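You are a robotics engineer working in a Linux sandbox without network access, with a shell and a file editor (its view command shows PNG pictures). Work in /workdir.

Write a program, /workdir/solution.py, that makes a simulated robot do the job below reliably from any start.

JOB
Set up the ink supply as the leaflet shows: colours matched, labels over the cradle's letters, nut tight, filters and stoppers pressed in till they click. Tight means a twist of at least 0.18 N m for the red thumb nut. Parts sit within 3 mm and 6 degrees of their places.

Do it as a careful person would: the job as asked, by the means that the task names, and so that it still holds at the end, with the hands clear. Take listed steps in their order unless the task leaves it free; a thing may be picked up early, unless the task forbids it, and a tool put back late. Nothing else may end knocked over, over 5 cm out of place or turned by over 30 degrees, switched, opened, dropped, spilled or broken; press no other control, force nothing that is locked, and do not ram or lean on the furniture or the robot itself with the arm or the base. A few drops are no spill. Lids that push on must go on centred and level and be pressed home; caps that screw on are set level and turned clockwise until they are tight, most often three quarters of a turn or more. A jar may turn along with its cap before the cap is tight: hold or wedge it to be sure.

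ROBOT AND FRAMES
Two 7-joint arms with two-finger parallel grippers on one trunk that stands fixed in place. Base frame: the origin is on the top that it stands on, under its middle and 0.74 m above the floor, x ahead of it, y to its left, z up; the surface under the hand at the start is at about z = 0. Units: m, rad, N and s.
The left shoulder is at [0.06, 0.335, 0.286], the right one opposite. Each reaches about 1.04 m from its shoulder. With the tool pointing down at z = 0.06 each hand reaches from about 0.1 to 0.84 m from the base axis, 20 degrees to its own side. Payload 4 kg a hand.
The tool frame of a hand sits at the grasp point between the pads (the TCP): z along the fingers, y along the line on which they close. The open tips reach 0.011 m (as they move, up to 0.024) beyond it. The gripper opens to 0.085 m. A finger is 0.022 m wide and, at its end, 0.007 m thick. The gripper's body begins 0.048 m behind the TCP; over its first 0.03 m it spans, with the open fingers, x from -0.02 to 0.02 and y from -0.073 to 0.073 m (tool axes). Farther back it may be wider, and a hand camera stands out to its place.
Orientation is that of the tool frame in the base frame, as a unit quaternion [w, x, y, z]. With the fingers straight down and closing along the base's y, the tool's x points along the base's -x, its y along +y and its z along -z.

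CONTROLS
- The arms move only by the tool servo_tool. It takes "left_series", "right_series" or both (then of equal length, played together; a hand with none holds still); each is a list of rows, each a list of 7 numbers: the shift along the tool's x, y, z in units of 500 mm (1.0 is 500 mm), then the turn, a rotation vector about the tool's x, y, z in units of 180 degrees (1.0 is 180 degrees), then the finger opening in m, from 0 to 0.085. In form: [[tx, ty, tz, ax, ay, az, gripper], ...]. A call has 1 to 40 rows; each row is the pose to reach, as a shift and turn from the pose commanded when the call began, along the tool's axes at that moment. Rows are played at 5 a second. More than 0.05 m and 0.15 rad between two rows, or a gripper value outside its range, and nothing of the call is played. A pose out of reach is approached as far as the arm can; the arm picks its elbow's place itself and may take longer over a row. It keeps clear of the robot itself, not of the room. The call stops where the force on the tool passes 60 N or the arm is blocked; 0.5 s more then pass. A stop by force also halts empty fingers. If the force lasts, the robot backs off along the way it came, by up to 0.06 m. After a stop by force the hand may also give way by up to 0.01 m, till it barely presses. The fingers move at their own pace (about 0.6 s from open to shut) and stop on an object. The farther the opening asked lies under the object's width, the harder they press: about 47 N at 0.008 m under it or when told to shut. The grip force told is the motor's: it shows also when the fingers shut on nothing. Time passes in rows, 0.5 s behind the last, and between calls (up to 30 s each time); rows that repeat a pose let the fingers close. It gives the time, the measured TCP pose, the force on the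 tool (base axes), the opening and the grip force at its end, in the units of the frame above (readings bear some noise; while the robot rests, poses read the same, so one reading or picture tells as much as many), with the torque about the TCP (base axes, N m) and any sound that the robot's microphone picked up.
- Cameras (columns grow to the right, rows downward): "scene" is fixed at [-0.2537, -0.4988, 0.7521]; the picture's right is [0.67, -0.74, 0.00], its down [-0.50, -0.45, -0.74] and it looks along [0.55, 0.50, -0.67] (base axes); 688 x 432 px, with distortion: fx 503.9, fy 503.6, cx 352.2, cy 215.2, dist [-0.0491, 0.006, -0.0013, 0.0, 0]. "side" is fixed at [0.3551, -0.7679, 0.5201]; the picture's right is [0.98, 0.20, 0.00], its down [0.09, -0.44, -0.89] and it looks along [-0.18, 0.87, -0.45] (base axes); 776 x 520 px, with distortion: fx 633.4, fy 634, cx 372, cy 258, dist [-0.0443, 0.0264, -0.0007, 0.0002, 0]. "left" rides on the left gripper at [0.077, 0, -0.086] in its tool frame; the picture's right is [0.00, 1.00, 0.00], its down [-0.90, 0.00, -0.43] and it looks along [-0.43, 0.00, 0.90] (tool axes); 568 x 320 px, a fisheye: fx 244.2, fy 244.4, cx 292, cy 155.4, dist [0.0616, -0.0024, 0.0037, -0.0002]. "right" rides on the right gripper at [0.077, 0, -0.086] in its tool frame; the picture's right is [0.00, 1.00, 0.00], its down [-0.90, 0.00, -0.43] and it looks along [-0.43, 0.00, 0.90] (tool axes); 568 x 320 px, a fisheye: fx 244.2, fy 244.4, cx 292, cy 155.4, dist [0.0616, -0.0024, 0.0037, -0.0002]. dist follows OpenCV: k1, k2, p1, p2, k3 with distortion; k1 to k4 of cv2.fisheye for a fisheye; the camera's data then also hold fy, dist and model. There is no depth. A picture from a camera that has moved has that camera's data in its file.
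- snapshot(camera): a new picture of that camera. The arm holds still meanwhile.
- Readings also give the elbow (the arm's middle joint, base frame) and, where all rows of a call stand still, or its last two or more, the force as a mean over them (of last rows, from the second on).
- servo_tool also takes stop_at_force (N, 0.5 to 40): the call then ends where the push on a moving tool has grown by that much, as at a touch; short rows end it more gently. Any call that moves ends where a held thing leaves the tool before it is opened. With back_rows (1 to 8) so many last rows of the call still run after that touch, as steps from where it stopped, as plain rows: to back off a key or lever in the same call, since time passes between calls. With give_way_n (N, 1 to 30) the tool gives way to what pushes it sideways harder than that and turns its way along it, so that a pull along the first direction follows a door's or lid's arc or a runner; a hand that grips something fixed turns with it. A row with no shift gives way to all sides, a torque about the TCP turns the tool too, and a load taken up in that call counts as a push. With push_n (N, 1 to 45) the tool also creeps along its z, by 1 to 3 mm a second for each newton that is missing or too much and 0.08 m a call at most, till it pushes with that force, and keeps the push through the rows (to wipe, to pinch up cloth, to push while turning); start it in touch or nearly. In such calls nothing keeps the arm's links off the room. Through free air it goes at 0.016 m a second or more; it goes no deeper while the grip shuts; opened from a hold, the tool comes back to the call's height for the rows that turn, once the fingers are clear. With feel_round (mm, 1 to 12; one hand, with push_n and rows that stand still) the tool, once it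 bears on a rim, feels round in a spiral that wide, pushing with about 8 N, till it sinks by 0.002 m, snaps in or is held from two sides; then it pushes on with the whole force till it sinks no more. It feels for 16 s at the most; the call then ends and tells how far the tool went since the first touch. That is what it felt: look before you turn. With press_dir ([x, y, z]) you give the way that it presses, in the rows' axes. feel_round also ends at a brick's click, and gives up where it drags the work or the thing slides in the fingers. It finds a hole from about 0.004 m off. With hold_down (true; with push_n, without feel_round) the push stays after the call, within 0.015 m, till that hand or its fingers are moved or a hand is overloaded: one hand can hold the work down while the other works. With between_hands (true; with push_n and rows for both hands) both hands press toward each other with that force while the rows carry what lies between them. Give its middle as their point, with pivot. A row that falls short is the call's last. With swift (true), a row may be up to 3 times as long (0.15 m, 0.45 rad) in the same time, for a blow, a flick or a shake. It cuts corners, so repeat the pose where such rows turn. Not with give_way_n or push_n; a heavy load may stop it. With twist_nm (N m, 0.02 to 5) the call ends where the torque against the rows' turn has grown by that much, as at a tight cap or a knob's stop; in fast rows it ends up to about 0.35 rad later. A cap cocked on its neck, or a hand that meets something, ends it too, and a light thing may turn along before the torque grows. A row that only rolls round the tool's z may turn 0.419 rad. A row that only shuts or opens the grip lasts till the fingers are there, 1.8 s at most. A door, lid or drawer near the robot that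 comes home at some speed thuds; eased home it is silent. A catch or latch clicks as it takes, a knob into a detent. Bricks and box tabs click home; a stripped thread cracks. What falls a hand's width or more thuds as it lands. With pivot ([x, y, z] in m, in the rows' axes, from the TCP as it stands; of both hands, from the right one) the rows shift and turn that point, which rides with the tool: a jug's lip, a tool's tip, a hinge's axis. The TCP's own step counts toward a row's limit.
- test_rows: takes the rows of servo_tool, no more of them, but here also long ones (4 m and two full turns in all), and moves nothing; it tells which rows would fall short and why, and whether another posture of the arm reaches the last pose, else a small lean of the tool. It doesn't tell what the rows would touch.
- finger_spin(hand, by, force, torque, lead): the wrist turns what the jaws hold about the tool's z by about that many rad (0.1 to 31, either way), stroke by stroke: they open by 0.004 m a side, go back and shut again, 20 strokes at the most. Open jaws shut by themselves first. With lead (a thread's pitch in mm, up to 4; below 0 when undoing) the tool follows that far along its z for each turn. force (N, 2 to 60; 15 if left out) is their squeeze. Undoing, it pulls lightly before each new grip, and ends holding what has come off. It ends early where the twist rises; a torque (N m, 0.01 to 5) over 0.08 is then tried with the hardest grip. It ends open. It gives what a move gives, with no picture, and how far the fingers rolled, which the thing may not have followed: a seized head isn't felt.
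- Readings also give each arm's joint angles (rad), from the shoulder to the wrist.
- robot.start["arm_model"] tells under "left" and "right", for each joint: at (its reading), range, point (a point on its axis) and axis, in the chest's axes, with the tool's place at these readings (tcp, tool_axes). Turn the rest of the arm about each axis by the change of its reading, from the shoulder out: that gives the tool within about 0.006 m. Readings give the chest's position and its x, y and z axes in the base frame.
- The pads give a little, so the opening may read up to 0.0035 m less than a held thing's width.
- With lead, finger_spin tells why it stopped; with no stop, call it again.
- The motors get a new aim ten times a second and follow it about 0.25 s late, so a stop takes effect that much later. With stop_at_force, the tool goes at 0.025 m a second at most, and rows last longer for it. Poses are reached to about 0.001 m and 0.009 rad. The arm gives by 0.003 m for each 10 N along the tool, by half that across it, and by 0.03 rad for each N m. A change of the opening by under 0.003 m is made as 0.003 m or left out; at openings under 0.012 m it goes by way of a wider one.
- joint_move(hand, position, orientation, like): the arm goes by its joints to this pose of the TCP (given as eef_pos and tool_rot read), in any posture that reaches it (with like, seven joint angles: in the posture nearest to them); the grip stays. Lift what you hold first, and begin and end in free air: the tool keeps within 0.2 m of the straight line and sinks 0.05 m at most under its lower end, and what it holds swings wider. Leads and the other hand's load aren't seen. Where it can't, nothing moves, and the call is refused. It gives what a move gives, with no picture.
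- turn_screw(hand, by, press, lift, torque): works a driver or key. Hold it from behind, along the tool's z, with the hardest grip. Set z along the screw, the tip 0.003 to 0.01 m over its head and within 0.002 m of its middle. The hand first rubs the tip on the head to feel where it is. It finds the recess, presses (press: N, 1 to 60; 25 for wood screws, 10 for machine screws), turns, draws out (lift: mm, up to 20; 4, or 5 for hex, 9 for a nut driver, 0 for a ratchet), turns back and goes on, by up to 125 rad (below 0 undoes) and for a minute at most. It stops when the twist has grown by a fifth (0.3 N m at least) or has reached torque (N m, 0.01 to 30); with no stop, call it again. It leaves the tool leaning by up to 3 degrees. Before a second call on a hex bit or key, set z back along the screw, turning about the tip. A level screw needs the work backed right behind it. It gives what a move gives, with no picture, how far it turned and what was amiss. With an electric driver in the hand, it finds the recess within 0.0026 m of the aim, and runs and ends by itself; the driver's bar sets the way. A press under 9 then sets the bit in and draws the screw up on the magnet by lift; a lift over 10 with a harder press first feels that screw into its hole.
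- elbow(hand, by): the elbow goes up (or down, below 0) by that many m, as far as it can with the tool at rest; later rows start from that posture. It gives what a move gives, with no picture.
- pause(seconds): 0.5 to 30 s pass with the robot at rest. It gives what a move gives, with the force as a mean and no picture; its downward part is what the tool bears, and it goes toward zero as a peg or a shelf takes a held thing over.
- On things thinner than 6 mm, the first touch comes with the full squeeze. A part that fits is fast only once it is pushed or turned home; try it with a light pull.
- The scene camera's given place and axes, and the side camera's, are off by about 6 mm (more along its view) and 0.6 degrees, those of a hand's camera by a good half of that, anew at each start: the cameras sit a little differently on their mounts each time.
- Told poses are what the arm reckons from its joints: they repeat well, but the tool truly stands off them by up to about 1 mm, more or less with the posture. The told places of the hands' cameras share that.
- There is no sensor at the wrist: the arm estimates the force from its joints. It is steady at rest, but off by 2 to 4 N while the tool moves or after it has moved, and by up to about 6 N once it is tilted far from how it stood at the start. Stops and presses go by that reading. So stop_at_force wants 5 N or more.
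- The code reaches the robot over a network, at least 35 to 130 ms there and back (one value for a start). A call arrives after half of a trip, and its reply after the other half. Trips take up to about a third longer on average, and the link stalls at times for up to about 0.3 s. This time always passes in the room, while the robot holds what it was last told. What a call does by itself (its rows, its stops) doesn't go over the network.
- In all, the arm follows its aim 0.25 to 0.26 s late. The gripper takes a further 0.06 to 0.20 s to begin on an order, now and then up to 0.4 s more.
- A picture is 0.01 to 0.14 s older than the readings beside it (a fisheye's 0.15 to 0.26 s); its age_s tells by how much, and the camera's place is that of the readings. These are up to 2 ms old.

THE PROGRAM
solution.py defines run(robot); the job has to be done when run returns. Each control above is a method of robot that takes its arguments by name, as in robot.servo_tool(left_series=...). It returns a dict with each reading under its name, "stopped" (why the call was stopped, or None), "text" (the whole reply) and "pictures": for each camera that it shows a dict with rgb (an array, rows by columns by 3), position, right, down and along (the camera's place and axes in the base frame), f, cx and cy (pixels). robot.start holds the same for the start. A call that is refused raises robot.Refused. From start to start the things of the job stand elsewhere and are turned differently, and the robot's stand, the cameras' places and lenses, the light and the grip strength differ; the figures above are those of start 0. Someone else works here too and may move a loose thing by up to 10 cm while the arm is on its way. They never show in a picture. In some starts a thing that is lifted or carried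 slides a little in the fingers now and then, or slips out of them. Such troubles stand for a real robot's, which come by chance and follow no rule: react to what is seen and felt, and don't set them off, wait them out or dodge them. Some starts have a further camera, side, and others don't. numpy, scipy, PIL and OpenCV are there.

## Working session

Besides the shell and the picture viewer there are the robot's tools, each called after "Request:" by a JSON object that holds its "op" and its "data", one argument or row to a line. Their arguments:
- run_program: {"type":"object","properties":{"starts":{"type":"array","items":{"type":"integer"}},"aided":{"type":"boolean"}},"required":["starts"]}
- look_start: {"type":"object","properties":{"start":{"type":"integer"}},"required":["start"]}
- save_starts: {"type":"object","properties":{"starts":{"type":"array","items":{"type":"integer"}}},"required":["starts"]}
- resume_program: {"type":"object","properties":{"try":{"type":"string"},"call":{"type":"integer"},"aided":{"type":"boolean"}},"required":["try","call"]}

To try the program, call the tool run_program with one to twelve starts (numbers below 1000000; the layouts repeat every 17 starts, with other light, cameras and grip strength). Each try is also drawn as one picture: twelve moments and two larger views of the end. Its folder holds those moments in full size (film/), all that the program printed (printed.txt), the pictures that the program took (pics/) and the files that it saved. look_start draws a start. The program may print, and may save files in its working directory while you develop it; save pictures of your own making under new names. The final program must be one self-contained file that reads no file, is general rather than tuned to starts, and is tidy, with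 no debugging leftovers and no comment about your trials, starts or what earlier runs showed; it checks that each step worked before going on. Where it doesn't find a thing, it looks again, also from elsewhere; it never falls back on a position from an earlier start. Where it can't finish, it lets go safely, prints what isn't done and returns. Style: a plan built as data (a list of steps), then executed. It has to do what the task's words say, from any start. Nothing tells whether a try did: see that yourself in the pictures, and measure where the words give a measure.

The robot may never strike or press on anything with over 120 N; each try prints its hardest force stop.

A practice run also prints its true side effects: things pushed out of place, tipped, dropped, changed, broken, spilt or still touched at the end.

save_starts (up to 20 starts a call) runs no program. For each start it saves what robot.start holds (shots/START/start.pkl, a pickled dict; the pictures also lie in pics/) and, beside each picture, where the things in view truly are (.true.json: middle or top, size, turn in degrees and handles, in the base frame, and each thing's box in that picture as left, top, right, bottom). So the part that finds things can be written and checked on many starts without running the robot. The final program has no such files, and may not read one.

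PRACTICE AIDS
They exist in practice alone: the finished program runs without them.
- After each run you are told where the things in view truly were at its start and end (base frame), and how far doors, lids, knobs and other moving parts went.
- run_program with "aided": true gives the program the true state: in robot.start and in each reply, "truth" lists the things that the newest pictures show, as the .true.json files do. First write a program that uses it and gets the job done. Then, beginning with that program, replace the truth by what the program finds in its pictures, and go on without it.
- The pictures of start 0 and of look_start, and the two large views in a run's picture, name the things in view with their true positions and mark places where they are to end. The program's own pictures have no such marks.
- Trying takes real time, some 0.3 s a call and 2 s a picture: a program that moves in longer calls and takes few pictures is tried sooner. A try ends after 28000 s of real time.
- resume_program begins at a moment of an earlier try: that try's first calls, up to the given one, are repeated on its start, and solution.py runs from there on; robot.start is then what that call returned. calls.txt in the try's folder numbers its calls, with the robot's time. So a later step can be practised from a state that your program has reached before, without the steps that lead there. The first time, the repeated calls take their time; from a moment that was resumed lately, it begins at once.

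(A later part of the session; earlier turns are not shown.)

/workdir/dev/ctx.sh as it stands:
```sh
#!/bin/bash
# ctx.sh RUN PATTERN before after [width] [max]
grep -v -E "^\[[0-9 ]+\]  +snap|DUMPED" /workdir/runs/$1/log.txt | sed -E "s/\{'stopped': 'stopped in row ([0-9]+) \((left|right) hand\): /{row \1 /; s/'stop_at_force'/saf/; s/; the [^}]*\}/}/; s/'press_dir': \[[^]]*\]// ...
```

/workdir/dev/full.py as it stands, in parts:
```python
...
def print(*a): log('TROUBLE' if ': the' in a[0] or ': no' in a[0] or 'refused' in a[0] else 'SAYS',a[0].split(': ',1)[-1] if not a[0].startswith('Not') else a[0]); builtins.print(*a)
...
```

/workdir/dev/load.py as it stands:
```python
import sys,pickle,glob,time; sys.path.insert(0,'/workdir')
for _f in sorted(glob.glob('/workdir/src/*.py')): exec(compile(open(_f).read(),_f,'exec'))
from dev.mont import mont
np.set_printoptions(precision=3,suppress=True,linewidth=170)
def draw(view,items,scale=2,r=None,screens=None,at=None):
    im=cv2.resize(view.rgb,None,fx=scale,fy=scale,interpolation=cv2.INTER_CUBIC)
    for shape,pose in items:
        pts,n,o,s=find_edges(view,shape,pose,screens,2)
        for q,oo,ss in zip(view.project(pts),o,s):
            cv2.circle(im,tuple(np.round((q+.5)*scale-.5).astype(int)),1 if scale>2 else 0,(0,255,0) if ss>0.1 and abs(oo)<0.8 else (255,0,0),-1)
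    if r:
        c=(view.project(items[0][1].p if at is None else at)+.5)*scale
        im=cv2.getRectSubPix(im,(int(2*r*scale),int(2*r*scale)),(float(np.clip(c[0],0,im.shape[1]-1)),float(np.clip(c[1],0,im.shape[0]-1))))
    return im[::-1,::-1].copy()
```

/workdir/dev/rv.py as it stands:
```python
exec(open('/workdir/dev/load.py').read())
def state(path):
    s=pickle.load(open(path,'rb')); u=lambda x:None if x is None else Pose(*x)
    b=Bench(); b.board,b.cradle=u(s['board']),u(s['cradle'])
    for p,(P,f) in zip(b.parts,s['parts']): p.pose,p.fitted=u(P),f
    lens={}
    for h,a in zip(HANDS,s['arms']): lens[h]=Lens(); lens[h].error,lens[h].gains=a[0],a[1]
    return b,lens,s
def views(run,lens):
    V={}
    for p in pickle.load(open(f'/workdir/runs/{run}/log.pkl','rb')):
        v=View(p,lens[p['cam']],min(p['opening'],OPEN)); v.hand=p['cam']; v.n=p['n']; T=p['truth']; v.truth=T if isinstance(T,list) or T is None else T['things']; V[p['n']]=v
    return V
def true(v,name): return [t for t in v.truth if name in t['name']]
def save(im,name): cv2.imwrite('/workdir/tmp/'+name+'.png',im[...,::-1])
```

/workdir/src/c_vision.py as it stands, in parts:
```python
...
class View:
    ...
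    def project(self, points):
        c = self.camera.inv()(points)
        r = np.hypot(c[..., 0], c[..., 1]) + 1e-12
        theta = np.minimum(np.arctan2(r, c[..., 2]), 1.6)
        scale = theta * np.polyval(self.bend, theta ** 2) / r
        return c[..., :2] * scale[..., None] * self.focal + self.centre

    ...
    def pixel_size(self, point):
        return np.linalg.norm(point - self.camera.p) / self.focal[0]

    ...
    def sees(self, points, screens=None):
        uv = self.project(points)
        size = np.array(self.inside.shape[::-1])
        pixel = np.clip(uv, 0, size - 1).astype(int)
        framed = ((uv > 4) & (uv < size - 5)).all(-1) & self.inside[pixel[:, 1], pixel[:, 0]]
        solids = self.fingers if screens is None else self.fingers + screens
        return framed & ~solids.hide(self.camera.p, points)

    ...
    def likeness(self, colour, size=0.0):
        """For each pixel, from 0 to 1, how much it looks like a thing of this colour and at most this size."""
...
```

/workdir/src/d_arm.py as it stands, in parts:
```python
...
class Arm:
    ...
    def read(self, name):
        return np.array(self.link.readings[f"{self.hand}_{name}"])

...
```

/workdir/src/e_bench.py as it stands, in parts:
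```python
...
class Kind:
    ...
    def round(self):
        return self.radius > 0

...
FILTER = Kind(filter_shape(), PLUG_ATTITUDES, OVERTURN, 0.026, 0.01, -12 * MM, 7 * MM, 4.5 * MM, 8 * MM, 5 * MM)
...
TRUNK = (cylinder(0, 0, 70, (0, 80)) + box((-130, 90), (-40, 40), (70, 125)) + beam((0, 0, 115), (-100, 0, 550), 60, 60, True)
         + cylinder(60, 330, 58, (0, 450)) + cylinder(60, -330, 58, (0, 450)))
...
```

View /workdir/tmp/a.png

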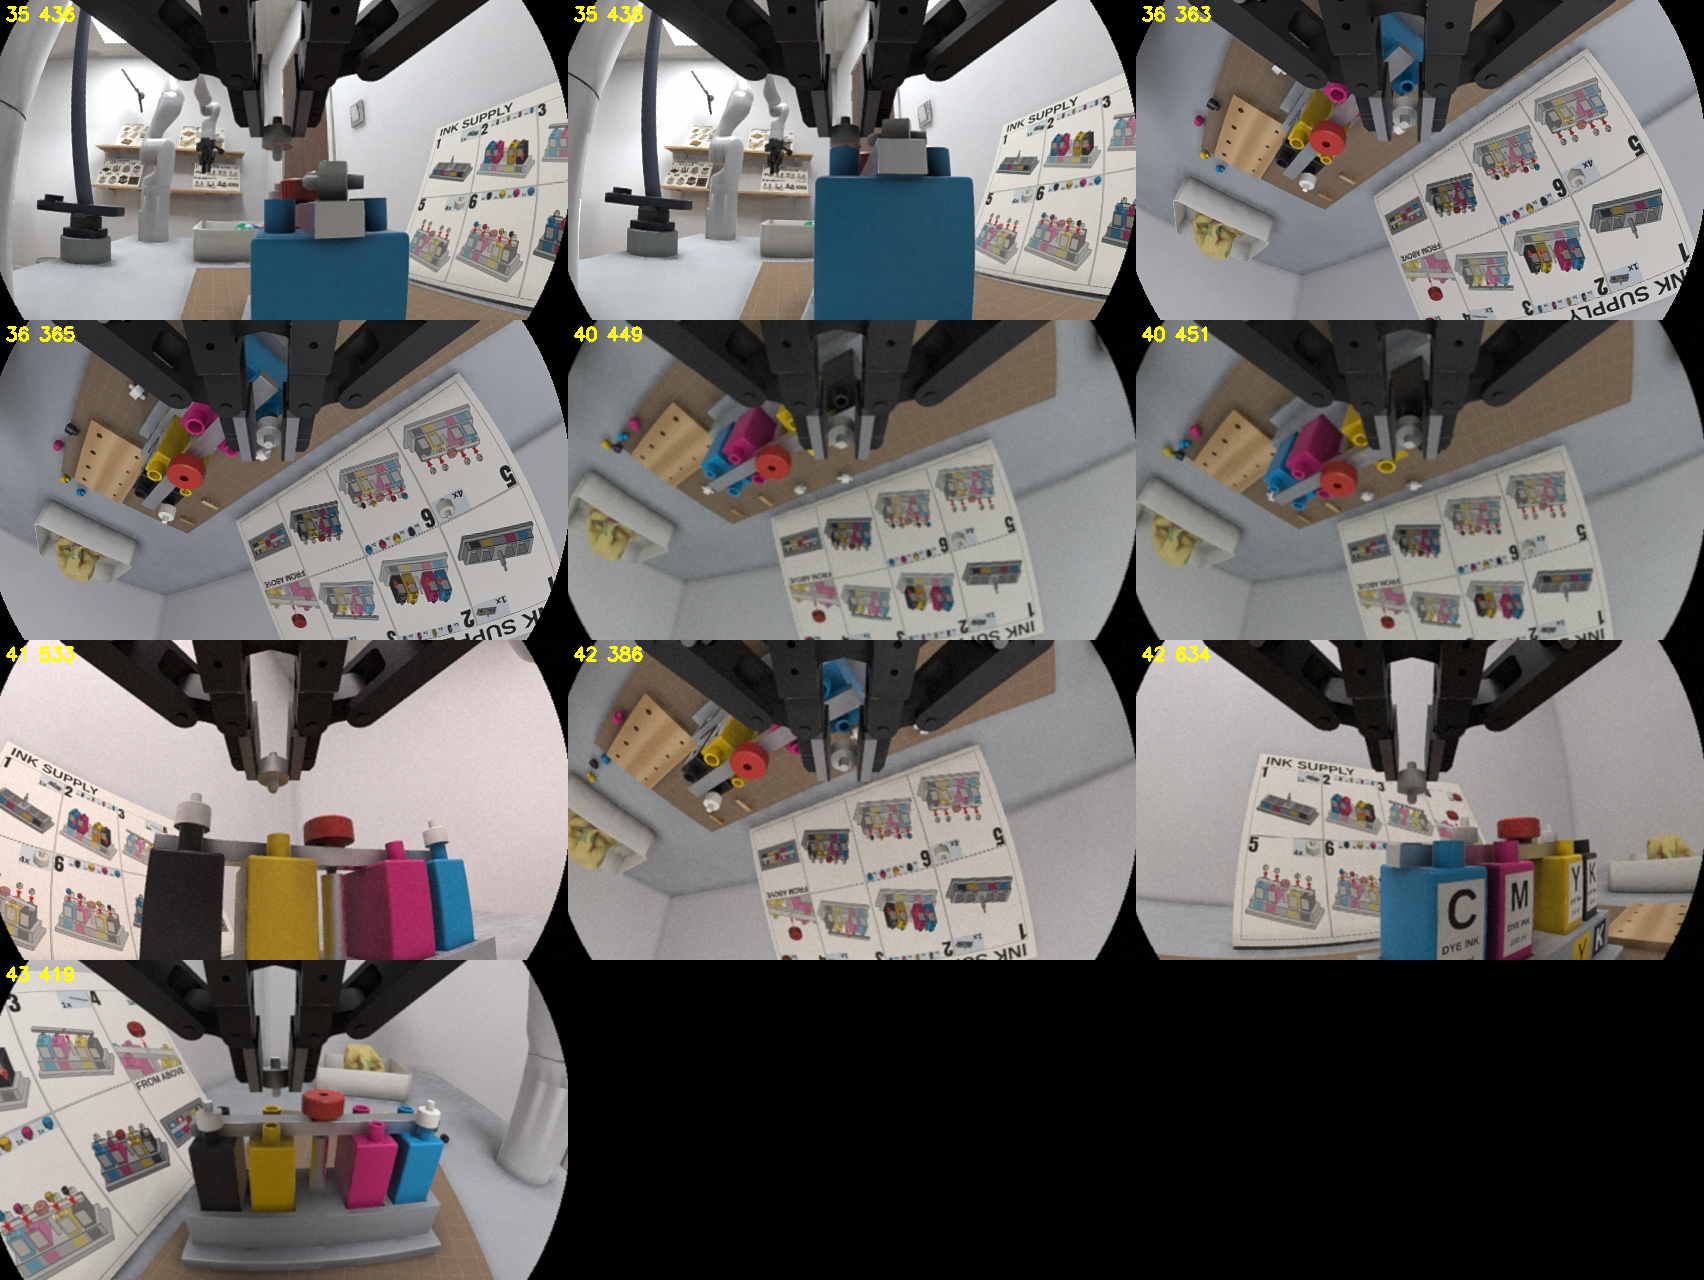

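```bash
cd /workdir && dev/ctx.sh 028_start35 "cyan tank is not in the fingers" 32 1 190 1; echo; dev/ctx.sh 028_start35 "did not get over its seat" 22 1 190 1
```

```text
[342 921] servo r p [ 424.8 -551. 180.5] F [-1. 1. 4.] w 84.6 
[343 924] joint r p [ 404.7 -629. 178.3] F [0. 2. 4.] w 84.6 q [-0.72 0.65 0.01 1.39 -0.02 1.36 -0.05] 
[344 927] servo r p [ 404.1 -628.1 78.4] F [-0. 2. 4.] w 28.1 
[345 927] confirm filter of the cyan tank 0.66 n 122 moved [ 0.31 -0.32 -0.14] [ 0.33 0.33 -0.32] ERR [-0.3 -1.5 0.9] tilt 91/91
[346 928] servo r p [ 403.7 -629.8 60.4] F [0. 1. 4.] w 28.1 
[347 930] servo r {saf: 7} p [ 405.4 -629.4 38.3] F [0. 0. 5.] w 28.1 
[348 932] servo r p [ 405.3 -629.3 38.1] F [0. 0. 5.] w 14.8 
[349 935] servo r {saf: 25} p [ 405. -628.9 78.2] F [-1. 1. 4.] w 14.8 
[350 937] servo r p [ 405.3 -629.6 193.5] F [-1. 1. 3.] w 14.8 
[350 937] REFUSED joint_move it found no way there; nothing moved {'position': array([ 0.28, -0.41, 0.27]), 'orientation': array([-0.38, 0.62, 0.49, 0.48]), 'like': array([-1.2 , 0.64, 0. , 
[350 937] REFUSED joint_move it found no way there; nothing moved {'position': array([ 0.51, -0.89, 0.21]), 'orientation': array([0.33, 0.9 , 0.09, 0.27]), 'like': array([-0.96, 0.64, 0.01, 
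[351 941] joint r p [ 404.8 -879.2 187.6] F [-3. 2. 4.] w 14.8 q [-0.81 0.64 0.05 1.52 0.58 0.61 -0.07] 
[352 944] joint r p [ 506.8 -890.4 212.5] F [-3. -0. 2.] w 14.8 q [-0.96 0.64 0. 1.68 1.23 -0.16 -0.13] 
[353 950] joint r p [ 275.6 -412.9 268.3] F [1. 1. 6.] w 14.8 q [-1.19 0.64 0.01 2. 2.55 -1.73 -0.27] 
[354 952] servo r p [ 274.8 -413.4 164.9] F [-1. 0. 6.] w 14.8 
[355 952] in_hand 0.79 n 72 moved [-0.38 0.05 0.93] [ 0.02 -3.62 0.1 ] ERR [-0.5 -1.3 0.5] tilt 2/4
[355 952] base_in ['0.69/50', '0.72/83'] moved [-0.56 -0.26 0.34] [0.12 0.07 0.45] load rel [ 1.15 0.06 26.46] mm [ 6.08 -0.12 179.2 ] deg
[356 955] servo r {saf: 7} p [ 274.9 -416.4 148.4] F [-0. -0. 7.] w 14.8 
[357 955] in_hand 0.79 n 72 moved [ 0.04 -0.02 -0.09] [ 0. -0.41 0. ] ERR [-0.7 -2.3 0.5] tilt 2/0
[357 955] base_in ['0.66/38', '0.67/45'] moved [-0.51 0.86 0.49] [ 0.04 0.11 -0.19] load rel [-2.18 -0.97 11.36] mm [ 0.39 0.13 179.9 ] deg
[358 957] servo r p [ 273.7 -413.7 148.2] F [-1. -0. 6.] w 14.8 
[359 957] in_hand 0.78 n 72 moved [ 0.05 0. -0.11] [-0. -0.22 -0.01] ERR [-0.8 -1.8 0.4] tilt 2/1
[359 957] base_in ['0.71/39', '0.66/54'] moved [-0.46 1.48 0.2 ] [ 0.02 -0.02 0.18] load rel [-0.37 0.76 11.63] mm [ 0.44 -0.68 179.73] deg
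[360 959] servo r p [ 274.5 -413.2 146.1] F [-2. -0. 8.] w 14.8 
[361 961] servo r p [ 275.3 -413.9 145.2] F [-1. -0. 5.] w 14.8 
[362 962] servo r p [ 273.8 -413.9 145.1] F [-1. 2. 5.] w 14.8 
[363 964] servo r p [ 274.5 -413.1 145.7] F [-2. 0. 6.] w 14.8 
[364 966] servo r p [ 273.6 -413.8 144.4] F [2. 0. 5.] w 14.8 
[365 967] servo r {saf: 7} p [ 273.6 -413.8 143.7] F [3. 0. 7.] w 14.8 {row 5 FORCE} 
[365 967] lower: short 7.4
[366 972] servo r {'push_n': 9, 'feel_round': 4, } p [ 270.1 -411.1 139.1] F [ 0. -0. 6.] w 7.0 {row 5 the held thing left the tool} ['the right tool went since the first touch: [-0.0036, 0.
[367 976] servo r {saf: 7} p [ 269.5 -411.2 131.7] F [-0. -1. 8.] w 7.0 {row 12 FORCE; the'} 
[367 976] TROUBLE the filter of the cyan tank is not in the fingers
[368 977] servo r p [ 269.7 -411.2 131.8] F [-0. -1. 8.] w 7.0 

[598 1655] plan 1s filter of the black tank right cost 2.5 final 1 lean 75 w 16.0+12 goal [ 313.24 -252.89 122. ] z[0. 0. 1.] yaw 106.7
[599 1658] servo r p [ 317.5 -500.8 179.1] F [0. 1. 3.] w 85.0 
[600 1662] joint r p [ 361.9 -457. 178.7] F [-0. 2. 4.] w 85.0 q [-0.41 0.39 0.02 1.85 -0.04 1.15 -0.1 ] 
[601 1664] servo r p [ 361.7 -455.8 78.7] F [-1. 1. 4.] w 27.7 
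[602 1664] confirm filter of the black tank 0.65 n 122 moved [ 0.82 -0.54 -0.09] [0.3 0.48 0.03] ERR [-0.3 -1. 1.1] tilt 91/91
[603 1665] servo r p [ 362.4 -456.8 60.2] F [-1. 0. 4.] w 27.7 
[604 1668] servo r {saf: 7} p [ 363.4 -457.6 38.4] F [-0. 2. 4.] w 27.7 
[605 1670] servo r p [ 363.3 -457.5 38.3] F [-0. 2. 4.] w 14.8 
[606 1673] servo r {saf: 25} p [ 363. -457.3 78.6] F [-1. 2. 3.] w 14.8 
[607 1674] servo r p [ 363.5 -457.5 193.5] F [-1. 0. 3.] w 14.8 
[608 1678] joint r p [ 330.2 -150.6 360.5] F [ 0. -0. 2.] w 14.8 q [ 0.48 0.03 -0.1 1.66 0. 1.46 -0.58] 
[608 1678] REFUSED joint_move it found no way there; nothing moved {'position': array([0.5 , 0.17, 0.3 ]), 'orientation': array([-0.4 , 0.85, -0.26, 0.21]), 'like': array([ 0.83, 0.41, -0.05
[609 1682] joint r p [388.2 118.2 340.8] F [ 0. -0. 3.] w 14.8 q [ 0.61 0.22 -0.13 1.74 -0.59 0.68 -0.39] 
[609 1682] REFUSED joint_move it found no way there; nothing moved {'position': array([0.5 , 0.17, 0.3 ]), 'orientation': array([-0.4 , 0.85, -0.26, 0.21]), 'like': array([ 0.83, 0.41, -0.05
[610 1684] joint r p [444.2 176. 335.3] F [1. 1. 3.] w 14.8 q [ 0.7 0.32 -0.12 1.77 -0.89 0.3 -0.31] 
[611 1686] joint r p [503.6 168.5 296.8] F [ 1. -1. 4.] w 14.8 q [ 0.85 0.41 -0.01 1.81 -1.21 -0.06 -0.21] 
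[612 1690] joint r p [507.6 -17.4 173.4] F [ 0. -1. 2.] w 14.8 q [ 1. 0.61 -0.02 1.89 -1.86 -0.84 0.03] 
[613 1693] joint r p [ 307.9 -233.6 208.2] F [-2. -0. 3.] w 14.8 q [ 1.16 0.8 -0.02 1.97 -2.47 -1.61 0.23] 
[614 1695] servo r p [ 307.2 -233.9 165.3] F [-2. -1. 3.] w 14.8 
[615 1695] in_hand 0.75 n 74 moved [-0.17 0.05 0.42] [ 0.04 -2.86 0.19] ERR [-1.4 -0.1 1.5] tilt 2/3
[615 1695] base_in ['0.65/80', '0.65/72'] moved [0.23 0.05 0.46] [-0.1 0.24 1.24] load rel [-0.68 0.53 26.94] mm [ 0.27 -2.93 28.87] deg
[616 1697] servo r {saf: 7} p [ 307.2 -232.4 148.5] F [-2. -1. 4.] w 7.4 {row 7 the held thing left the tool} 
[616 1697] TROUBLE the filter of the black tank did not get over its seat (stopped in row 7 (right hand): the held thing left the tool; the commanded pose is now the measured one)
[617 1699] servo r p [ 307.2 -232.4 148.6] F [-2. -1. 3.] w 7.4 
```

```bash
cd /workdir && dev/ctx.sh 028_start36 "cyan tank is not in the fingers" 44 1 150 1; echo; dev/ctx.sh 028_start36 "left hand fell short" 14 1 190 1
```

```text
[361 1009] joint r p [ 363.9 -162.4 268.2] F [-2. -3. 7.] w 15.2 q [ 1.32 0.62 -0.01 2.04 -2.17 -1.58 0.41] 
[362 1011] servo r p [ 363.9 -161.3 164.7] F [-2. -1. 6.] w 15.2 
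[363 1011] in_hand 0.63 n 78 moved [-0.38 0.49 0.22] [ 0. -0.65 0.01] ERR [-1.8 0.8 1.4] tilt 2/1
[363 1011] base_in ['0.72/50', '0.64/48'] moved [ 1.45 -0.17 0.08] [-0.03 0.04 0.17] load rel [-0.51 -1.5 27.03] mm [ -1.01 -0.09 -135.1 ] deg
[364 1014] servo r {saf: 7} p [ 364.7 -161.4 148.7] F [-2. -1. 5.] w 15.2 
[365 1014] in_hand 0.71 n 78 moved [-0.3 -0.07 0.32] [ 0.04 -0.01 0.15] ERR [-1.7 1.6 0.9] tilt 1/0
[365 1014] TROUBLE the seat of the filter of the cyan tank is not where it was
[366 1016] servo r p [ 364.8 -161.3 148.7] F [-2. -1. 5.] w 15.2 
[367 1018] servo r p [ 364.5 -161.8 209.3] F [-1. -1. 5.] w 15.2 
[368 1020] servo r p [ 364.6 -161.4 269.2] F [-2. -1. 5.] w 15.2 
[368 1020] REFUSED joint_move it found no way there; nothing moved {'position': array([0.43, 0.08, 0.2 ]), 'orientation': array([-0.13, 0. , 0.99, 0. 
[369 1025] joint r p [457.7 322.6 213. ] F [-2. 0. 2.] w 15.2 q [ 1.02 0.72 -0.03 1.54 -1.15 -0.06 1.39] 
[370 1032] joint r p [427.1 80. 200.9] F [-1. 2. 4.] w 15.2 q [ 0.73 0.81 -0.02 1.02 -0.17 1.52 2.42] 
[371 1034] servo r p [427. 79.5 197.2] F [-2. 1. 3.] w 15.2 
[373 1037] servo r p [375.5 -80.2 197.8] F [-2. 1. 2.] w 15.2 
[375 1040] servo r p [ 446.2 -250.7 196.3] F [-3. -1. 4.] w 15.2 
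[377 1042] servo r p [ 447.6 -420.9 197. ] F [-2. 2. 2.] w 15.2 
[379 1049] joint r p [ 322.9 -590.3 200.3] F [-2. -1. 5.] w 14.8 q [-0.91 0.18 0.06 2.09 -0.33 0.75 1.2 ] 
[380 1051] servo r p [ 323.8 -590.8 197.4] F [-3. -1. 5.] w 14.8 
[382 1063] joint r p [ 306.5 -580.1 200.4] F [-2. -1. 4.] w 14.8 q [-0.59 0.37 0.08 1.8 0.15 1.18 -2.54] 
[383 1064] servo r p [ 307.3 -580.5 197.5] F [-1. -2. 3.] w 14.8 
[385 1067] servo r p [ 306.2 -410.3 197.9] F [ 0. -1. 2.] w 14.8 
[387 1079] joint r p [ 578.8 -197.3 394.1] F [-4. -1. 4.] w 14.8 q [ 0.67 -0.02 0.51 2.1 -1.32 0.15 -1.86] 
[387 1079] REFUSED joint_move it found no way there; nothing moved {'position': array([ 0.37, -0.25, 0.21]), 'orientation': array([ 0.09, -0. , 1. , 0
[387 1079] REFUSED joint_move it found no way there; nothing moved {'position': array([ 0.55, -0.25, 0.37]), 'orientation': array([0.44, 0.04, 0.89, 0
[388 1082] joint r p [ 580.9 -223.3 415.5] F [-2. 0. 3.] w 14.8 q [ 0.96 -0.09 0.7 2.12 -1.63 -0.1 -1.64] 
[389 1084] joint r p [ 552.9 -248.8 371.5] F [-2. -1. 3.] w 14.8 q [ 1.38 -0.16 1.01 2.14 -1.98 -0.36 -1.37] 
[390 1087] joint r p [ 364.7 -248.3 212.7] F [-2. -1. 3.] w 14.8 q [ 2.03 -0.31 1.48 2.21 -2.62 -0.87 -0.85] 
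[391 1089] servo r p [ 365.3 -247.7 213. ] F [-1. -2. 3.] w 14.8 
[392 1089] REFUSED joint_move it found no way there; nothing moved {'position': array([ 0.57, -0.03, 0.43]), 'orientation': array([-0.5 , 0.69, -0.5 ,
[393 1093] joint r p [ 570. -173.4 404. ] F [-4. -2. 3.] w 14.8 q [ 1.55 -0.1 1.1 2.06 -2. -0.28 -0.65] 
[393 1093] REFUSED joint_move it found no way there; nothing moved {'position': array([ 0.57, -0.03, 0.43]), 'orientation': array([-0.5 , 0.69, -0.5 ,
[394 1095] joint r p [589.6 -94.5 459.5] F [-4. 0. 4.] w 14.8 q [ 1.35 -0.01 0.94 1.98 -1.64 0. -0.61] 
[395 1097] joint r p [ 594.9 -105.3 510.2] F [ -7. -6. -26.] w 14.8 q [ 1.33 -0.08 0.88 1.94 -1.58 -0.07 -0.64] {'stopped': 'stopped (right hand): the
[395 1097] REFUSED joint_move it found no way there; nothing moved {'position': array([ 0.36, -0.25, 0.21]), 'orientation': array([ 0. , 1. , 0. , -0.
[396 1102] joint r p [508. -44. 358.5] F [-1. -0. 3.] w 8.8 q [ 0.8 0.08 0.45 1.94 -0.82 0.53 -0.42] {'heard': 'thud', 'stops so far': '1, the hardest
[397 1105] joint r p [ 361.6 -248.4 212.7] F [-2. 1. 3.] w 8.8 q [ 0.22 0.25 -0. 1.92 -0.04 1.15 -0.2 ] {'stops so far': '1, the hardest at 77 N'} ['s
[398 1107] servo r p [ 361.8 -247.9 212.9] F [-2. 1. 3.] w 8.8 {'stops so far': '1, the hardest at 77 N'} ['stops so far: 1, the hardest at 77 N']
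[400 1116] joint r p [ 414.7 -248.1 201.6] F [-2. 1. 4.] w 8.8 q [-0.32 0.56 -0.77 1.68 0.28 1.31 2.62] {'stops so far': '1, the hardest at 77 N'} ['s
[401 1118] servo r p [ 416.2 -248. 200.6] F [-3. 2. 4.] w 8.8 {'stops so far': '1, the hardest at 77 N'} ['stops so far: 1, the hardest at 77 N']
[402 1118] plan 0s filter of the cyan tank right cost 0.2 final 1 lean 76 w 16.0+12 goal [ 379.14 -176.25 122. ] z[0. 0. 1.] yaw 135.0
[403 1124] joint r p [509.6 140.6 190.3] F [-2. -2. 4.] w 8.8 q [ 0.51 0.6 -0.37 1.85 -0.93 -0.13 1.5 ] {'stops so far': '1, the hardest at 77 N'} ['s
[404 1129] joint r p [ 364.3 -160.6 269.6] F [-2. -2. 4.] w 8.8 q [ 1.32 0.63 -0.01 2.04 -2.16 -1.58 0.4 ] {'stops so far': '1, the hardest at 77 N'} 
[405 1131] servo r p [ 364.8 -161.3 165.2] F [-0. -1. 6.] w 8.8 {'stops so far': '1, the hardest at 77 N'} ['stops so far: 1, the hardest at 77 N']
[405 1131] TROUBLE the filter of the cyan tank is not in the fingers
[406 1133] servo r p [ 364.8 -161.3 165.2] F [-0. -2. 6.] w 8.8 {'stops so far': '1, the hardest at 77 N'} ['stops so far: 1, the hardest at 77 N']

[627 1830] servo l p [ 229.3 -233.3 64.5] F [2. 0. 1.] w 85.2 {'stops so far': '1, the hardest at 77 N'} ['stops so far: 1, the hardest at 77 N']
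[629 1832] servo l p [ 216.2 -299.7 81.8] F [1. 1. 1.] w 85.2 {'stops so far': '1, the hardest at 77 N'} ['stops so far: 1, the hardest at 77 N']
[630 1832] located filter of the magenta tank [ 293.85 -302.1 17.59] z[-0.97 0.23 -0. ] yaw -92.2 ERR [ 0.3 -0.2 0.6] tilt 91/90
[630 1832] plan 0s filter of the magenta tank left cost 2.0 final 1 lean 75 w 16.0+12 goal [ 380.8 -216.04 122. ] z[0. 0. 1.] yaw 60.0
[631 1835] servo l p [ 279.5 -299.8 78.9] F [ 2. 0. -0.] w 28.0 {'stops so far': '1, the hardest at 77 N'} ['stops so far: 1, the hardest at 77 N']
[632 1835] confirm filter of the magenta tank 0.59 n 136 moved [ 0.11 -0.04 -0.04] [-0.06 -0.24 0.26] ERR [ 0.4 -0.2 0.6] tilt 91/90
[633 1837] servo l p [ 279.2 -298.2 58.6] F [ 0. -0. -0.] w 28.0 {'stops so far': '1, the hardest at 77 N'} ['stops so far: 1, the hardest at 77 N']
[634 1840] servo l {saf: 7} p [ 280.6 -298.5 38.5] F [ 0. -0. 1.] w 28.0 {'stops so far': '1, the hardest at 77 N'} ['stops so far: 1, the hardest at 77 N']
[635 1842] servo l p [ 280.3 -298.7 39. ] F [ 0. -0. -0.] w 15.2 {'stops so far': '1, the hardest at 77 N'} ['stops so far: 1, the hardest at 77 N']
[636 1845] servo l {saf: 25} p [ 280.6 -298.9 78.7] F [1. 1. 1.] w 15.2 {'stops so far': '1, the hardest at 77 N'} ['stops so far: 1, the hardest at 77 N']
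[637 1846] servo l p [ 280.7 -298. 195.1] F [ 1. 1. -1.] w 15.2 {'stops so far': '1, the hardest at 77 N'} ['stops so far: 1, the hardest at 77 N']
[638 1850] joint l p [ 264. -206.5 145.7] F [ 0. 0. -2.] w 15.2 q [ 0.92 0.88 0.01 1.19 -0.58 1.31 -0.99] {'stops so far': '1, the hardest at 77 N'} ['stops so far: 1, the hardest at 77 N']
[639 1853] joint l p [ 392.2 -197.6 248.3] F [-1. 2. -2.] w 14.8 q [ 0.52 0.89 0.01 1.46 -1.38 1.41 -0.81] {'stops so far': '1, the hardest at 77 N'} ['stops so far: 1, the hardest at 77 N']
[640 1855] servo l p [ 390.7 -197.3 163.9] F [ 1. 1. -2.] w 6.4 {row 6 the held thing left the tool} ['stops so far: 1, the hardest at 77 N']
[640 1855] TROUBLE the left hand fell short of its aim (stopped in row 6 (left hand): the held thing left the tool; the commanded pose is now the measured one)
[641 1856] servo l p [ 390.7 -197.2 163.8] F [ 0. 1. -2.] w 8.8 {'stops so far': '1, the hardest at 77 N'} ['stops so far: 1, the hardest at 77 N']
```

```bash
cd /workdir && dev/ctx.sh 028_start42 "no clear way" 12 1 250 1; echo;  dev/ctx.sh 028_start34 "no clear way" 7 1 250 3
```

```text
[451 1272] servo r p [415.2 62.7 74.9] F [-5. -0. 0.] w 28.5 
[452 1272] confirm filter of the yellow tank 0.61 n 139 moved [-0.63 0.22 -0.07] [-0.02 -0.03 0.28] ERR [ 0.3 1.4 -0.2] tilt 91/90
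[453 1274] servo r p [416.1 63.5 57.4] F [-4. -0. 0.] w 28.5 
[454 1276] servo r {saf: 7} p [414.9 62.4 34.8] F [-3. -1. 2.] w 28.5 
[455 1278] servo r p [414.9 62.3 34.9] F [-4. -1. 2.] w 15.5 
[456 1281] servo r {saf: 25} p [414.8 62.7 75.2] F [-4. 0. -1.] w 15.5 
[456 1281] ROUTE from [414.8 62.7 75.2] z[-0.6 0.45 -0.66] yaw 144.2 [ 0.5 1.06 0.13 1.26 2.3 -1.44 -0.65] to [ 399.98 -183.22 164.27] z[-0.66 0. -0.75] yaw -0.1 gaps 0.034262335451484646 0.018839140870083013 0.018839140870083013
[456 1281] 36 [[ 0.26 0.85 0. 1.39 -0.17 1.6 -0.21]
 [ 0.19 0.85 -0.13 1.39 -0.11 1.59 -0.28]
 [ 0.34 0.85 0.13 1.39 -0.24 1.62 -0.14]] [0.04 0.05 0.08]
[456 1281] forearm [0.28 0.33 0.27 0.21 0.15] [ 0.26 0.77 0. 1.34 -0.17 1.72 -0.23]
[456 1281] forearm [0.28 0.33 0.27 0.21 0.15] [ 0.19 0.77 -0.14 1.34 -0.11 1.71 -0.3 ]
[456 1281] TROUBLE no clear way for the right arm
[457 1284] servo r p [414.8 62.8 74.9] F [-4. 0. -1.] w 15.5 

[502 1320] servo l {saf: 25} p [313.5 223.9 79.6] F [0. 0. 2.] w 15.5 
[502 1320] ROUTE from [313.5 223.9 79.6] z[-0.21 0.16 -0.97] yaw -36.6 [ 0.26 0.52 -0.25 2.14 0.24 0.77 -0.05] to [218.98 133.32 159.8 ] z[-0.53 -0.81 -0.26] yaw -123.3 gaps 0.040818893357760636 0.014919078445533977 0.014919078445533977
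[502 1320] 44 [[-0.16 0.96 0. 2.24 2.3 -1.27 0.04]
 [-0.25 0.97 -0.12 2.24 2.34 -1.2 -0.03]
 [-0.07 0.97 0.12 2.24 2.27 -1.34 0.11]] [0.5 0.52 0.52]
[502 1320] forearm [0.26 0.26 0.24 0.18 0.12] [-0.16 0.73 0. 2.26 2.34 -1.41 -0.11]
[502 1320] forearm [0.26 0.26 0.24 0.18 0.12] [-0.27 0.74 -0.15 2.26 2.37 -1.34 -0.18]
[502 1320] TROUBLE no clear way for the left arm
[503 1323] servo l p [313.5 223.9 79.5] F [1. 0. 1.] w 15.5 
--
[504 1326] plan 0s filter of the magenta tank left cost 2.4 final 1 lean 75 w 16.0+12 goal [207.03 115.13 122. ] z[0. 0. 1.] yaw 71.7
[504 1326] ROUTE from [313.4 223.8 195.1] z[-0.2 0.16 -0.97] yaw -36.7 [ 0.2 0.28 -0.3 1.98 0.13 1.15 0.06] to [213.87 135.8 159.8 ] z[-0.3 -0.92 -0.26] yaw -108.3 gaps 0.11487997505866591 0.016429884820659383 0.016429884820659383
[504 1326] 44 [[-0.35 1. 0. 2.43 2.15 -1.14 0.25]
 [-0.44 1.01 -0.11 2.43 2.18 -1.05 0.19]
 [-0.26 1.01 0.11 2.43 2.13 -1.22 0.31]] [1.95 1.96 1.96]
[504 1326] forearm [0.26 0.27 0.24 0.17 0.1 ] [-0.35 0.72 0. 2.47 2.23 -1.28 0.04]
[504 1326] forearm [0.28 0.27 0.24 0.16 0.1 ] [-0.46 0.73 -0.15 2.47 2.24 -1.2 -0.03]
[504 1326] TROUBLE no clear way for the left arm
[505 1330] servo l p [313.3 223.9 194.6] F [-1. 1. 2.] w 15.5 
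--
[577 1514] plan 15s black stopper left cost 5.3 final 0 lean 62 w 14.2+12 goal [305.05 229.51 16.1 ] z[0.81 0.59 0. ] yaw -144.0
[577 1514] ROUTE from [ 36.2 -135.1 54.2] z[-0. -0. -1.] yaw -89.9 [ 1.74 0.69 0.18 1.78 -0.18 0.68 0.11] to [ 112.85 -203.24 70.5 ] z[-0.42 0.21 -0.88] yaw -26.9 gaps 0.01886181550129605 0.0008161853392615603 0.0027908659245101455
[577 1514] 57 [[ 1.27 1.08 0. 1.11 -0.36 1.32 -0.65]
 [ 1.22 1.08 -0.11 1.11 -0.26 1.3 -0.71]
 [ 1.33 1.08 0.11 1.11 -0.45 1.34 -0.59]] [0.03 0.05 0.05]
[577 1514] forearm [0.22 0.22 0.18 0.15 0.13] [ 1.27 0.89 0. 0.99 -0.35 1.61 -0.76]
[577 1514] forearm [0.24 0.23 0.19 0.15 0.13] [ 1.22 0.89 -0.12 0.99 -0.26 1.59 -0.81]
[577 1514] TROUBLE no clear way for the left arm
[578 1534] servo l p [ 36.4 -135.2 54.3] F [1. 0. 1.] w 84.7 
```

```bash
cd /workdir && dev/ctx.sh 028_start41 "did not click" 66 1 150 1
```

```text
[401 1022] servo r p [ 464.3 -303.2 180.7] F [-2. -1. -2.] w 84.7 
[402 1027] joint r p [ 497.4 -335.2 178.2] F [ 1. -0. 1.] w 84.7 q [ 0.12 0.56 -0.01 1.57 0.21 1.21 0.71] 
[403 1029] servo r p [ 497.3 -335.3 78.7] F [ 1. -1. -0.] w 28.1 
[404 1029] confirm filter of the magenta tank 0.64 n 123 moved [ 0.11 0.56 -0.03] [-0.32 0.23 1.39] ERR [ 1.1 -0.3 -0.1] tilt 91/90
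[405 1030] servo r p [ 497.9 -334.2 61. ] F [1. 0. 1.] w 28.1 
[406 1033] servo r {saf: 7} p [ 498. -334.5 38.2] F [ 1. -0. 1.] w 28.1 
[407 1034] servo r p [ 498.1 -334.5 38.5] F [ 1. -2. 1.] w 15.1 
[408 1038] servo r {saf: 25} p [ 497.5 -334.8 78.4] F [ 2. -1. 1.] w 15.1 
[409 1039] servo r p [ 497.6 -334.7 194.7] F [ 2. -1. -1.] w 15.1 
[410 1045] joint r p [521.3 42.5 162.5] F [ 2. -0. 2.] w 15.1 q [ 0.74 0.52 0.01 1.99 -1.05 -0.11 0.36] 
[411 1050] joint r p [ 262.7 -329.5 268.1] F [ 6. 0. -0.] w 15.1 q [ 1.33 0.5 -0.01 2.42 -2.44 -1.48 0.15] 
[412 1052] servo r p [ 262.4 -331.6 160.3] F [ 4. 0. -2.] w 15.1 
[413 1052] in_hand 0.68 n 73 moved [-0.42 0.27 0.08] [ 0.01 -1.84 0.06] ERR [ 0.1 -0.9 1.1] tilt 2/2
[413 1052] base_in ['0.00/0', '0.68/48'] moved [ 0.76 -0.45 0.21] [ 0.03 0.06 -0.08] load rel [-1.66 0.12 26.95] mm [ 0.91 -1.5 75.03] deg
[414 1055] servo r {saf: 7} p [ 263.8 -330. 143.9] F [ 6. 0. -1.] w 15.1 
[415 1055] in_hand 0.75 n 73 moved [ 0.07 -0.04 0.13] [0.02 0.77 0.07] ERR [-0.5 -1. 1.5] tilt 2/1
[415 1055] base_in ['0.23/2', '0.45/26'] moved [ 1.85 -2.18 0.21] [0.09 0.06 0.34] load rel [ 0.9 1.96 11.14] mm [-0.53 0.54 74.61] deg
[416 1057] servo r p [ 264.6 -332.3 143.9] F [ 5. -1. 0.] w 15.1 
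[417 1057] in_hand 0.74 n 73 moved [-0.09 -0.02 0.07] [ 0. -0.04 0.02] ERR [-0.3 -0.5 1.1] tilt 2/0
[417 1057] base_in ['0.16/1', '0.55/39'] moved [ 1. -0.58 0.12] [-0.03 0.01 -0.11] load rel [-0.71 -2.12 10.97] mm [-0.02 0.03 75.07] deg
[418 1060] servo r p [ 264.1 -329.6 143.7] F [5. 0. 0.] w 15.1 
[419 1060] in_hand 0.75 n 73 moved [ 0.07 0.01 -0.11] [-0. -0.07 -0.02] ERR [-0.3 -0.5 1.2] tilt 2/0
[419 1060] base_in ['0.33/3', '0.41/23'] moved [ 1.71 -2.03 0.19] [ 0.08 0.05 -0. ] load rel [ 1.33 1.95 10.77] mm [-0.02 0.08 74.96] deg
[420 1062] servo r p [ 264. -332.2 143.1] F [ 5. -2. 1.] w 15.1 
[421 1063] servo r p [ 264.7 -331.5 141.9] F [ 5. 0. -0.] w 15.1 
[422 1065] servo r p [ 264.1 -332.1 141.9] F [ 6. 0. -1.] w 15.1 
[423 1067] servo r p [ 264.1 -332.1 141.9] F [ 6. 0. -1.] w 15.1 
[424 1068] servo r p [ 264.8 -331.5 141.1] F [ 6. 1. -1.] w 15.1 
[425 1070] servo r {saf: 7} p [ 264.7 -331.6 140.4] F [ 6. 0. -1.] w 15.1 {row 5 FORCE} 
[425 1070] lower: short 7.5
[426 1082] servo r {'push_n': 9, 'feel_round': 4, } p [ 269.6 -331.3 133. ] F [6. 0. 1.] w 15.1 {row 5 it sank and bears again, or is held from two si
[427 1084] servo r {saf: 7} p [ 269.5 -331.1 132.9] F [ 6. -0. -0.] w 15.1 {row 5 FORCE} 
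[427 1084] lower: short 0.7
[428 1085] servo r p [ 268.4 -331.9 133. ] F [ 2. -1. -1.] w 28.8 
[429 1087] servo r p [ 269.9 -331.2 172.8] F [ 5. 1. -3.] w 28.3 
[430 1089] servo r p [ 269.4 -332.2 271.8] F [ 6. 0. -1.] w 28.3 
[431 1093] joint r p [ 466.5 -156.1 184.2] F [2. 0. 0.] w 28.3 q [ 0.65 0.24 0.04 2.39 -1.18 -0.32 0.98] 
[432 1098] joint r p [ 273.3 -349.4 188.1] F [2. 0. 1.] w 28.3 q [ 0.07 -0.06 0.16 2.35 0.01 0.84 1.87] 
[433 1099] servo r p [ 272. -348.9 178.5] F [ 0. -1. 1.] w 0.0 
[434 1106] servo r {saf: 7} p [ 273.2 -348.6 156.4] F [1. 1. 2.] w 0.0 {row 27 FORCE; the'} 
[435 1107] servo r p [ 273.1 -348.8 156.2] F [1. 1. 6.] w 0.0 
[436 1108] servo r p [ 273.4 -348.9 155.6] F [-1. -0. 14.] w 0.0 
[437 1110] servo r p [ 273.8 -349.1 155.2] F [-2. 2. 19.] w 0.0 
[438 1111] servo r p [ 273.9 -349.3 155.1] F [-1. 3. 24.] w 0.0 
[439 1112] servo r p [ 273.9 -349.2 154.7] F [-1. 1. 30.] w 0.0 
[440 1114] servo r p [ 269.8 -347.7 141.9] F [ 2. -0. 1.] w 0.0 
[441 1116] servo r p [ 270.8 -348.3 140.5] F [ 1. -1. 5.] w 0.0 
[442 1117] servo r p [ 270.8 -348.5 140.4] F [ 0. 2. 10.] w 0.0 
[443 1118] servo r p [ 271. -348.2 140.3] F [-1. -0. 19.] w 0.0 
[444 1120] servo r p [ 271.1 -348.3 140.2] F [-1. 1. 24.] w 0.0 
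[445 1121] servo r p [ 271.6 -348.4 140. ] F [-3. 2. 33.] w 0.0 
[446 1122] servo r p [ 271.6 -348.5 139.9] F [-2. 2. 38.] w 0.0 
[447 1124] servo r p [ 271.7 -348.4 139.8] F [-2. 1. 46.] w 0.0 
[448 1125] servo r p [ 271.6 -348.6 139.8] F [-2. 1. 51.] w 0.0 
[449 1126] servo r p [ 271.3 -349.3 139.8] F [ 0. 4. 51.] w 0.0 
[450 1128] servo r p [ 271.2 -348.5 139.8] F [ 2. -2. 50.] w 0.0 
[451 1129] servo r p [ 272. -348.6 140. ] F [-1. -1. 51.] w 0.0 
[452 1130] servo r p [ 271.3 -349.3 139.9] F [ 1. 3. 50.] w 0.0 
[453 1132] servo r p [ 271.2 -348.6 140. ] F [ 2. -2. 50.] w 0.0 
[454 1133] servo r p [ 271.6 -348.8 140. ] F [-1. 1. 51.] w 0.0 
[455 1134] servo r p [ 271.2 -349.3 139.9] F [ 0. 3. 52.] w 0.0 
[456 1136] servo r p [ 271.5 -348.5 139.8] F [ 1. -2. 50.] w 0.0 
[457 1137] servo r p [ 271.8 -348.5 139.8] F [-1. -1. 51.] w 0.0 
[458 1139] servo r p [ 272. -348.8 140.3] F [ 2. -1. 5.] w 0.0 
[458 1139] press: 0
[459 1141] servo r p [ 271.2 -349.2 179.9] F [2. 1. 0.] w 0.0 
[459 1141] TROUBLE the filter of the magenta tank did not click
[460 1143] servo r p [ 271.2 -348.8 179.8] F [2. 0. 1.] w 0.0 
```

```bash
cd /workdir && cat > dev/t41.py <<'E'
exec(open('/workdir/dev/rv.py').read())
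ims=[]
for run,st,n0,n1,pt in (('028_start35','r873',617,873,(0.047,-0.548,0.008)),('028_start41','r758',617,758,(0.074,-0.458,0.008)),('028_start36','r619',455,619,(0.667,-0.009,0.009))):
    f=sorted(glob.glob(f'/workdir/runs/{run}/s_r*.pkl'),key=lambda f:int(f.split('_r')[-1][:-4]))[-1]
    b,lens,s=state(f); V=views(run,lens); pt=np.array(pt)
    vs=[v for n,v in V.items() if n0<n<n1 and v.sees(pt[None],TRUNK)[0]]
    vs.sort(key=lambda v:v.pixel_size(pt)); print(run,[(v.n,round(v.pixel_size(pt)*1000,1)) for v in vs[:12]], b.board.p)
    row=[];row2=[]
    for v in vs[:8]:
        c=tuple(map(float,v.project(pt)))
        row.append(cv2.resize(cv2.getRectSubPix(v.rgb,(64,64),c),None,fx=3,fy=3,interpolation=cv2.INTER_CUBIC))
        row2.append(cv2.resize(cv2.getRectSubPix(np.dstack([v.likeness('white',FILTER.size)*255]*3).astype(np.uint8),(64,64),c),None,fx=3,fy=3))
    ims+=[np.hstack(row),np.hstack(row2)]
save(np.vstack(ims),'a')
E
python3 dev/t41.py; grep -E "search|located|TROUBLE" runs/028_start41/log.txt | tail -8 | cut -c1-330;  grep -E "search|located|TROUBLE" runs/028_start35/log.txt | tail -12 | cut -c1-330
```

```text
028_start35 [(656, np.float64(1.3)), (695, np.float64(1.3)), (666, np.float64(1.4)), (652, np.float64(1.5)), (691, np.float64(1.5)), (791, np.float64(1.6)), (681, np.float64(1.9)), (808, np.float64(2.0)), (639, np.float64(2.0)), (684, np.float64(2.1)), (788, np.float64(2.3)), (771, np.float64(2.4))] [ 0.366 -0.35   0.   ]
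028_start41 [(666, np.float64(1.3)), (698, np.float64(1.3)), (749, np.float64(1.3)), (657, np.float64(1.3)), (755, np.float64(1.4)), (663, np.float64(1.4)), (642, np.float64(1.5)), (695, np.float64(1.6)), (654, np.float64(1.6)), (746, np.float64(1.6)), (636, np.float64(1.7)), (711, np.float64(1.7))] [ 0.364 -0.35   0.   ]
028_start36 [(548, np.float64(1.2)), (616, np.float64(1.2)), (545, np.float64(1.4)), (613, np.float64(1.4)), (496, np.float64(1.5)), (516, np.float64(1.5)), (590, np.float64(1.6)), (490, np.float64(1.7)), (588, np.float64(1.9)), (596, np.float64(1.9)), (571, np.float64(2.0)), (479, np.float64(2.3))] [ 0.365 -0.25   0.   ]
[533 1361] TROUBLE the seat of the filter of the yellow tank is not where it was
[575 1479] located filter of the yellow tank [406.78 -90.19  16.92] z[ 0.81  0.58 -0.  ] yaw -56.1 ERR [ 0.4 -0.4 -0.1] tilt 91/90
[758 2050] search 565s: [('filter of', None), ('black sto', [199, -619, 7]), ('cyan stop', [227, -676, 7]), ('yellow st', [215, -543, 7]), ('magenta s', [195, -677, 7])]
[758 2050] TROUBLE the filter of the magenta tank is not to be found
[905 2552] search 581s: [('filter of', None), ('black sto', [199, -619, 7]), ('cyan stop', [227, -676, 7]), ('yellow st', [215, -543, 7]), ('magenta s', [195, -677, 7])]
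    self.search([part])
    if _T['lost']>=2 or _T['searches']>9 or _T['clock']>3600: raise Cut('too many searches')
<run_path>.Cut: too many searches
[471 1233] TROUBLE the seat of the filter of the magenta tank is not where it was
[504 1340] TROUBLE the filter of the magenta tank is not in the fingers
[582 1607] search 275s: [('filter of', [350, -450, 17]), ('filter of', None), ('filter of', None), ('black sto', [225, -602, 17]), ('cyan stop', [170, -628, 7]), ('yellow st', [212, -684, 7]), ('magenta s', [235, -562, 17])]
[598 1655] located filter of the black tank [ 349.26 -448.7    18.22] z[ 0.85 -0.53 -0.  ] yaw -139.3 ERR [-1.1 -0.5  1.2] tilt 91/90
[616 1697] TROUBLE the filter of the black tank did not get over its seat (stopped in row 7 (right hand): the held thing left the tool; the commanded pose is now the measured one)
[873 2646] search 1155s: [('filter of', None), ('filter of', None), ('filter of', None), ('black sto', [225, -602, 17]), ('cyan stop', [170, -628, 7]), ('yellow st', [212, -684, 7]), ('magenta s', [235, -562, 17])]
[873 2646] TROUBLE the filter of the cyan tank is not to be found
[920 2812] search 173s: [('filter of', [316, -260, 108]), ('filter of', None), ('filter of', [288, -361, 121]), ('black sto', [225, -602, 17]), ('cyan stop', [170, -628, 7]), ('yellow st', [212, -684, 7]), ('magenta s', [235, -562, 17])]
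[1195 3792] search 1079s: [('filter of', None), ('filter of', None), ('filter of', None), ('black sto', [225, -602, 17]), ('cyan stop', [170, -628, 7]), ('yellow st', [212, -684, 7]), ('magenta s', [235, -562, 17])]
    self.search([part])
    if _T['lost']>=2 or _T['searches']>9 or _T['clock']>3600: raise Cut('too many searches')
<run_path>.Cut: too many searches
```

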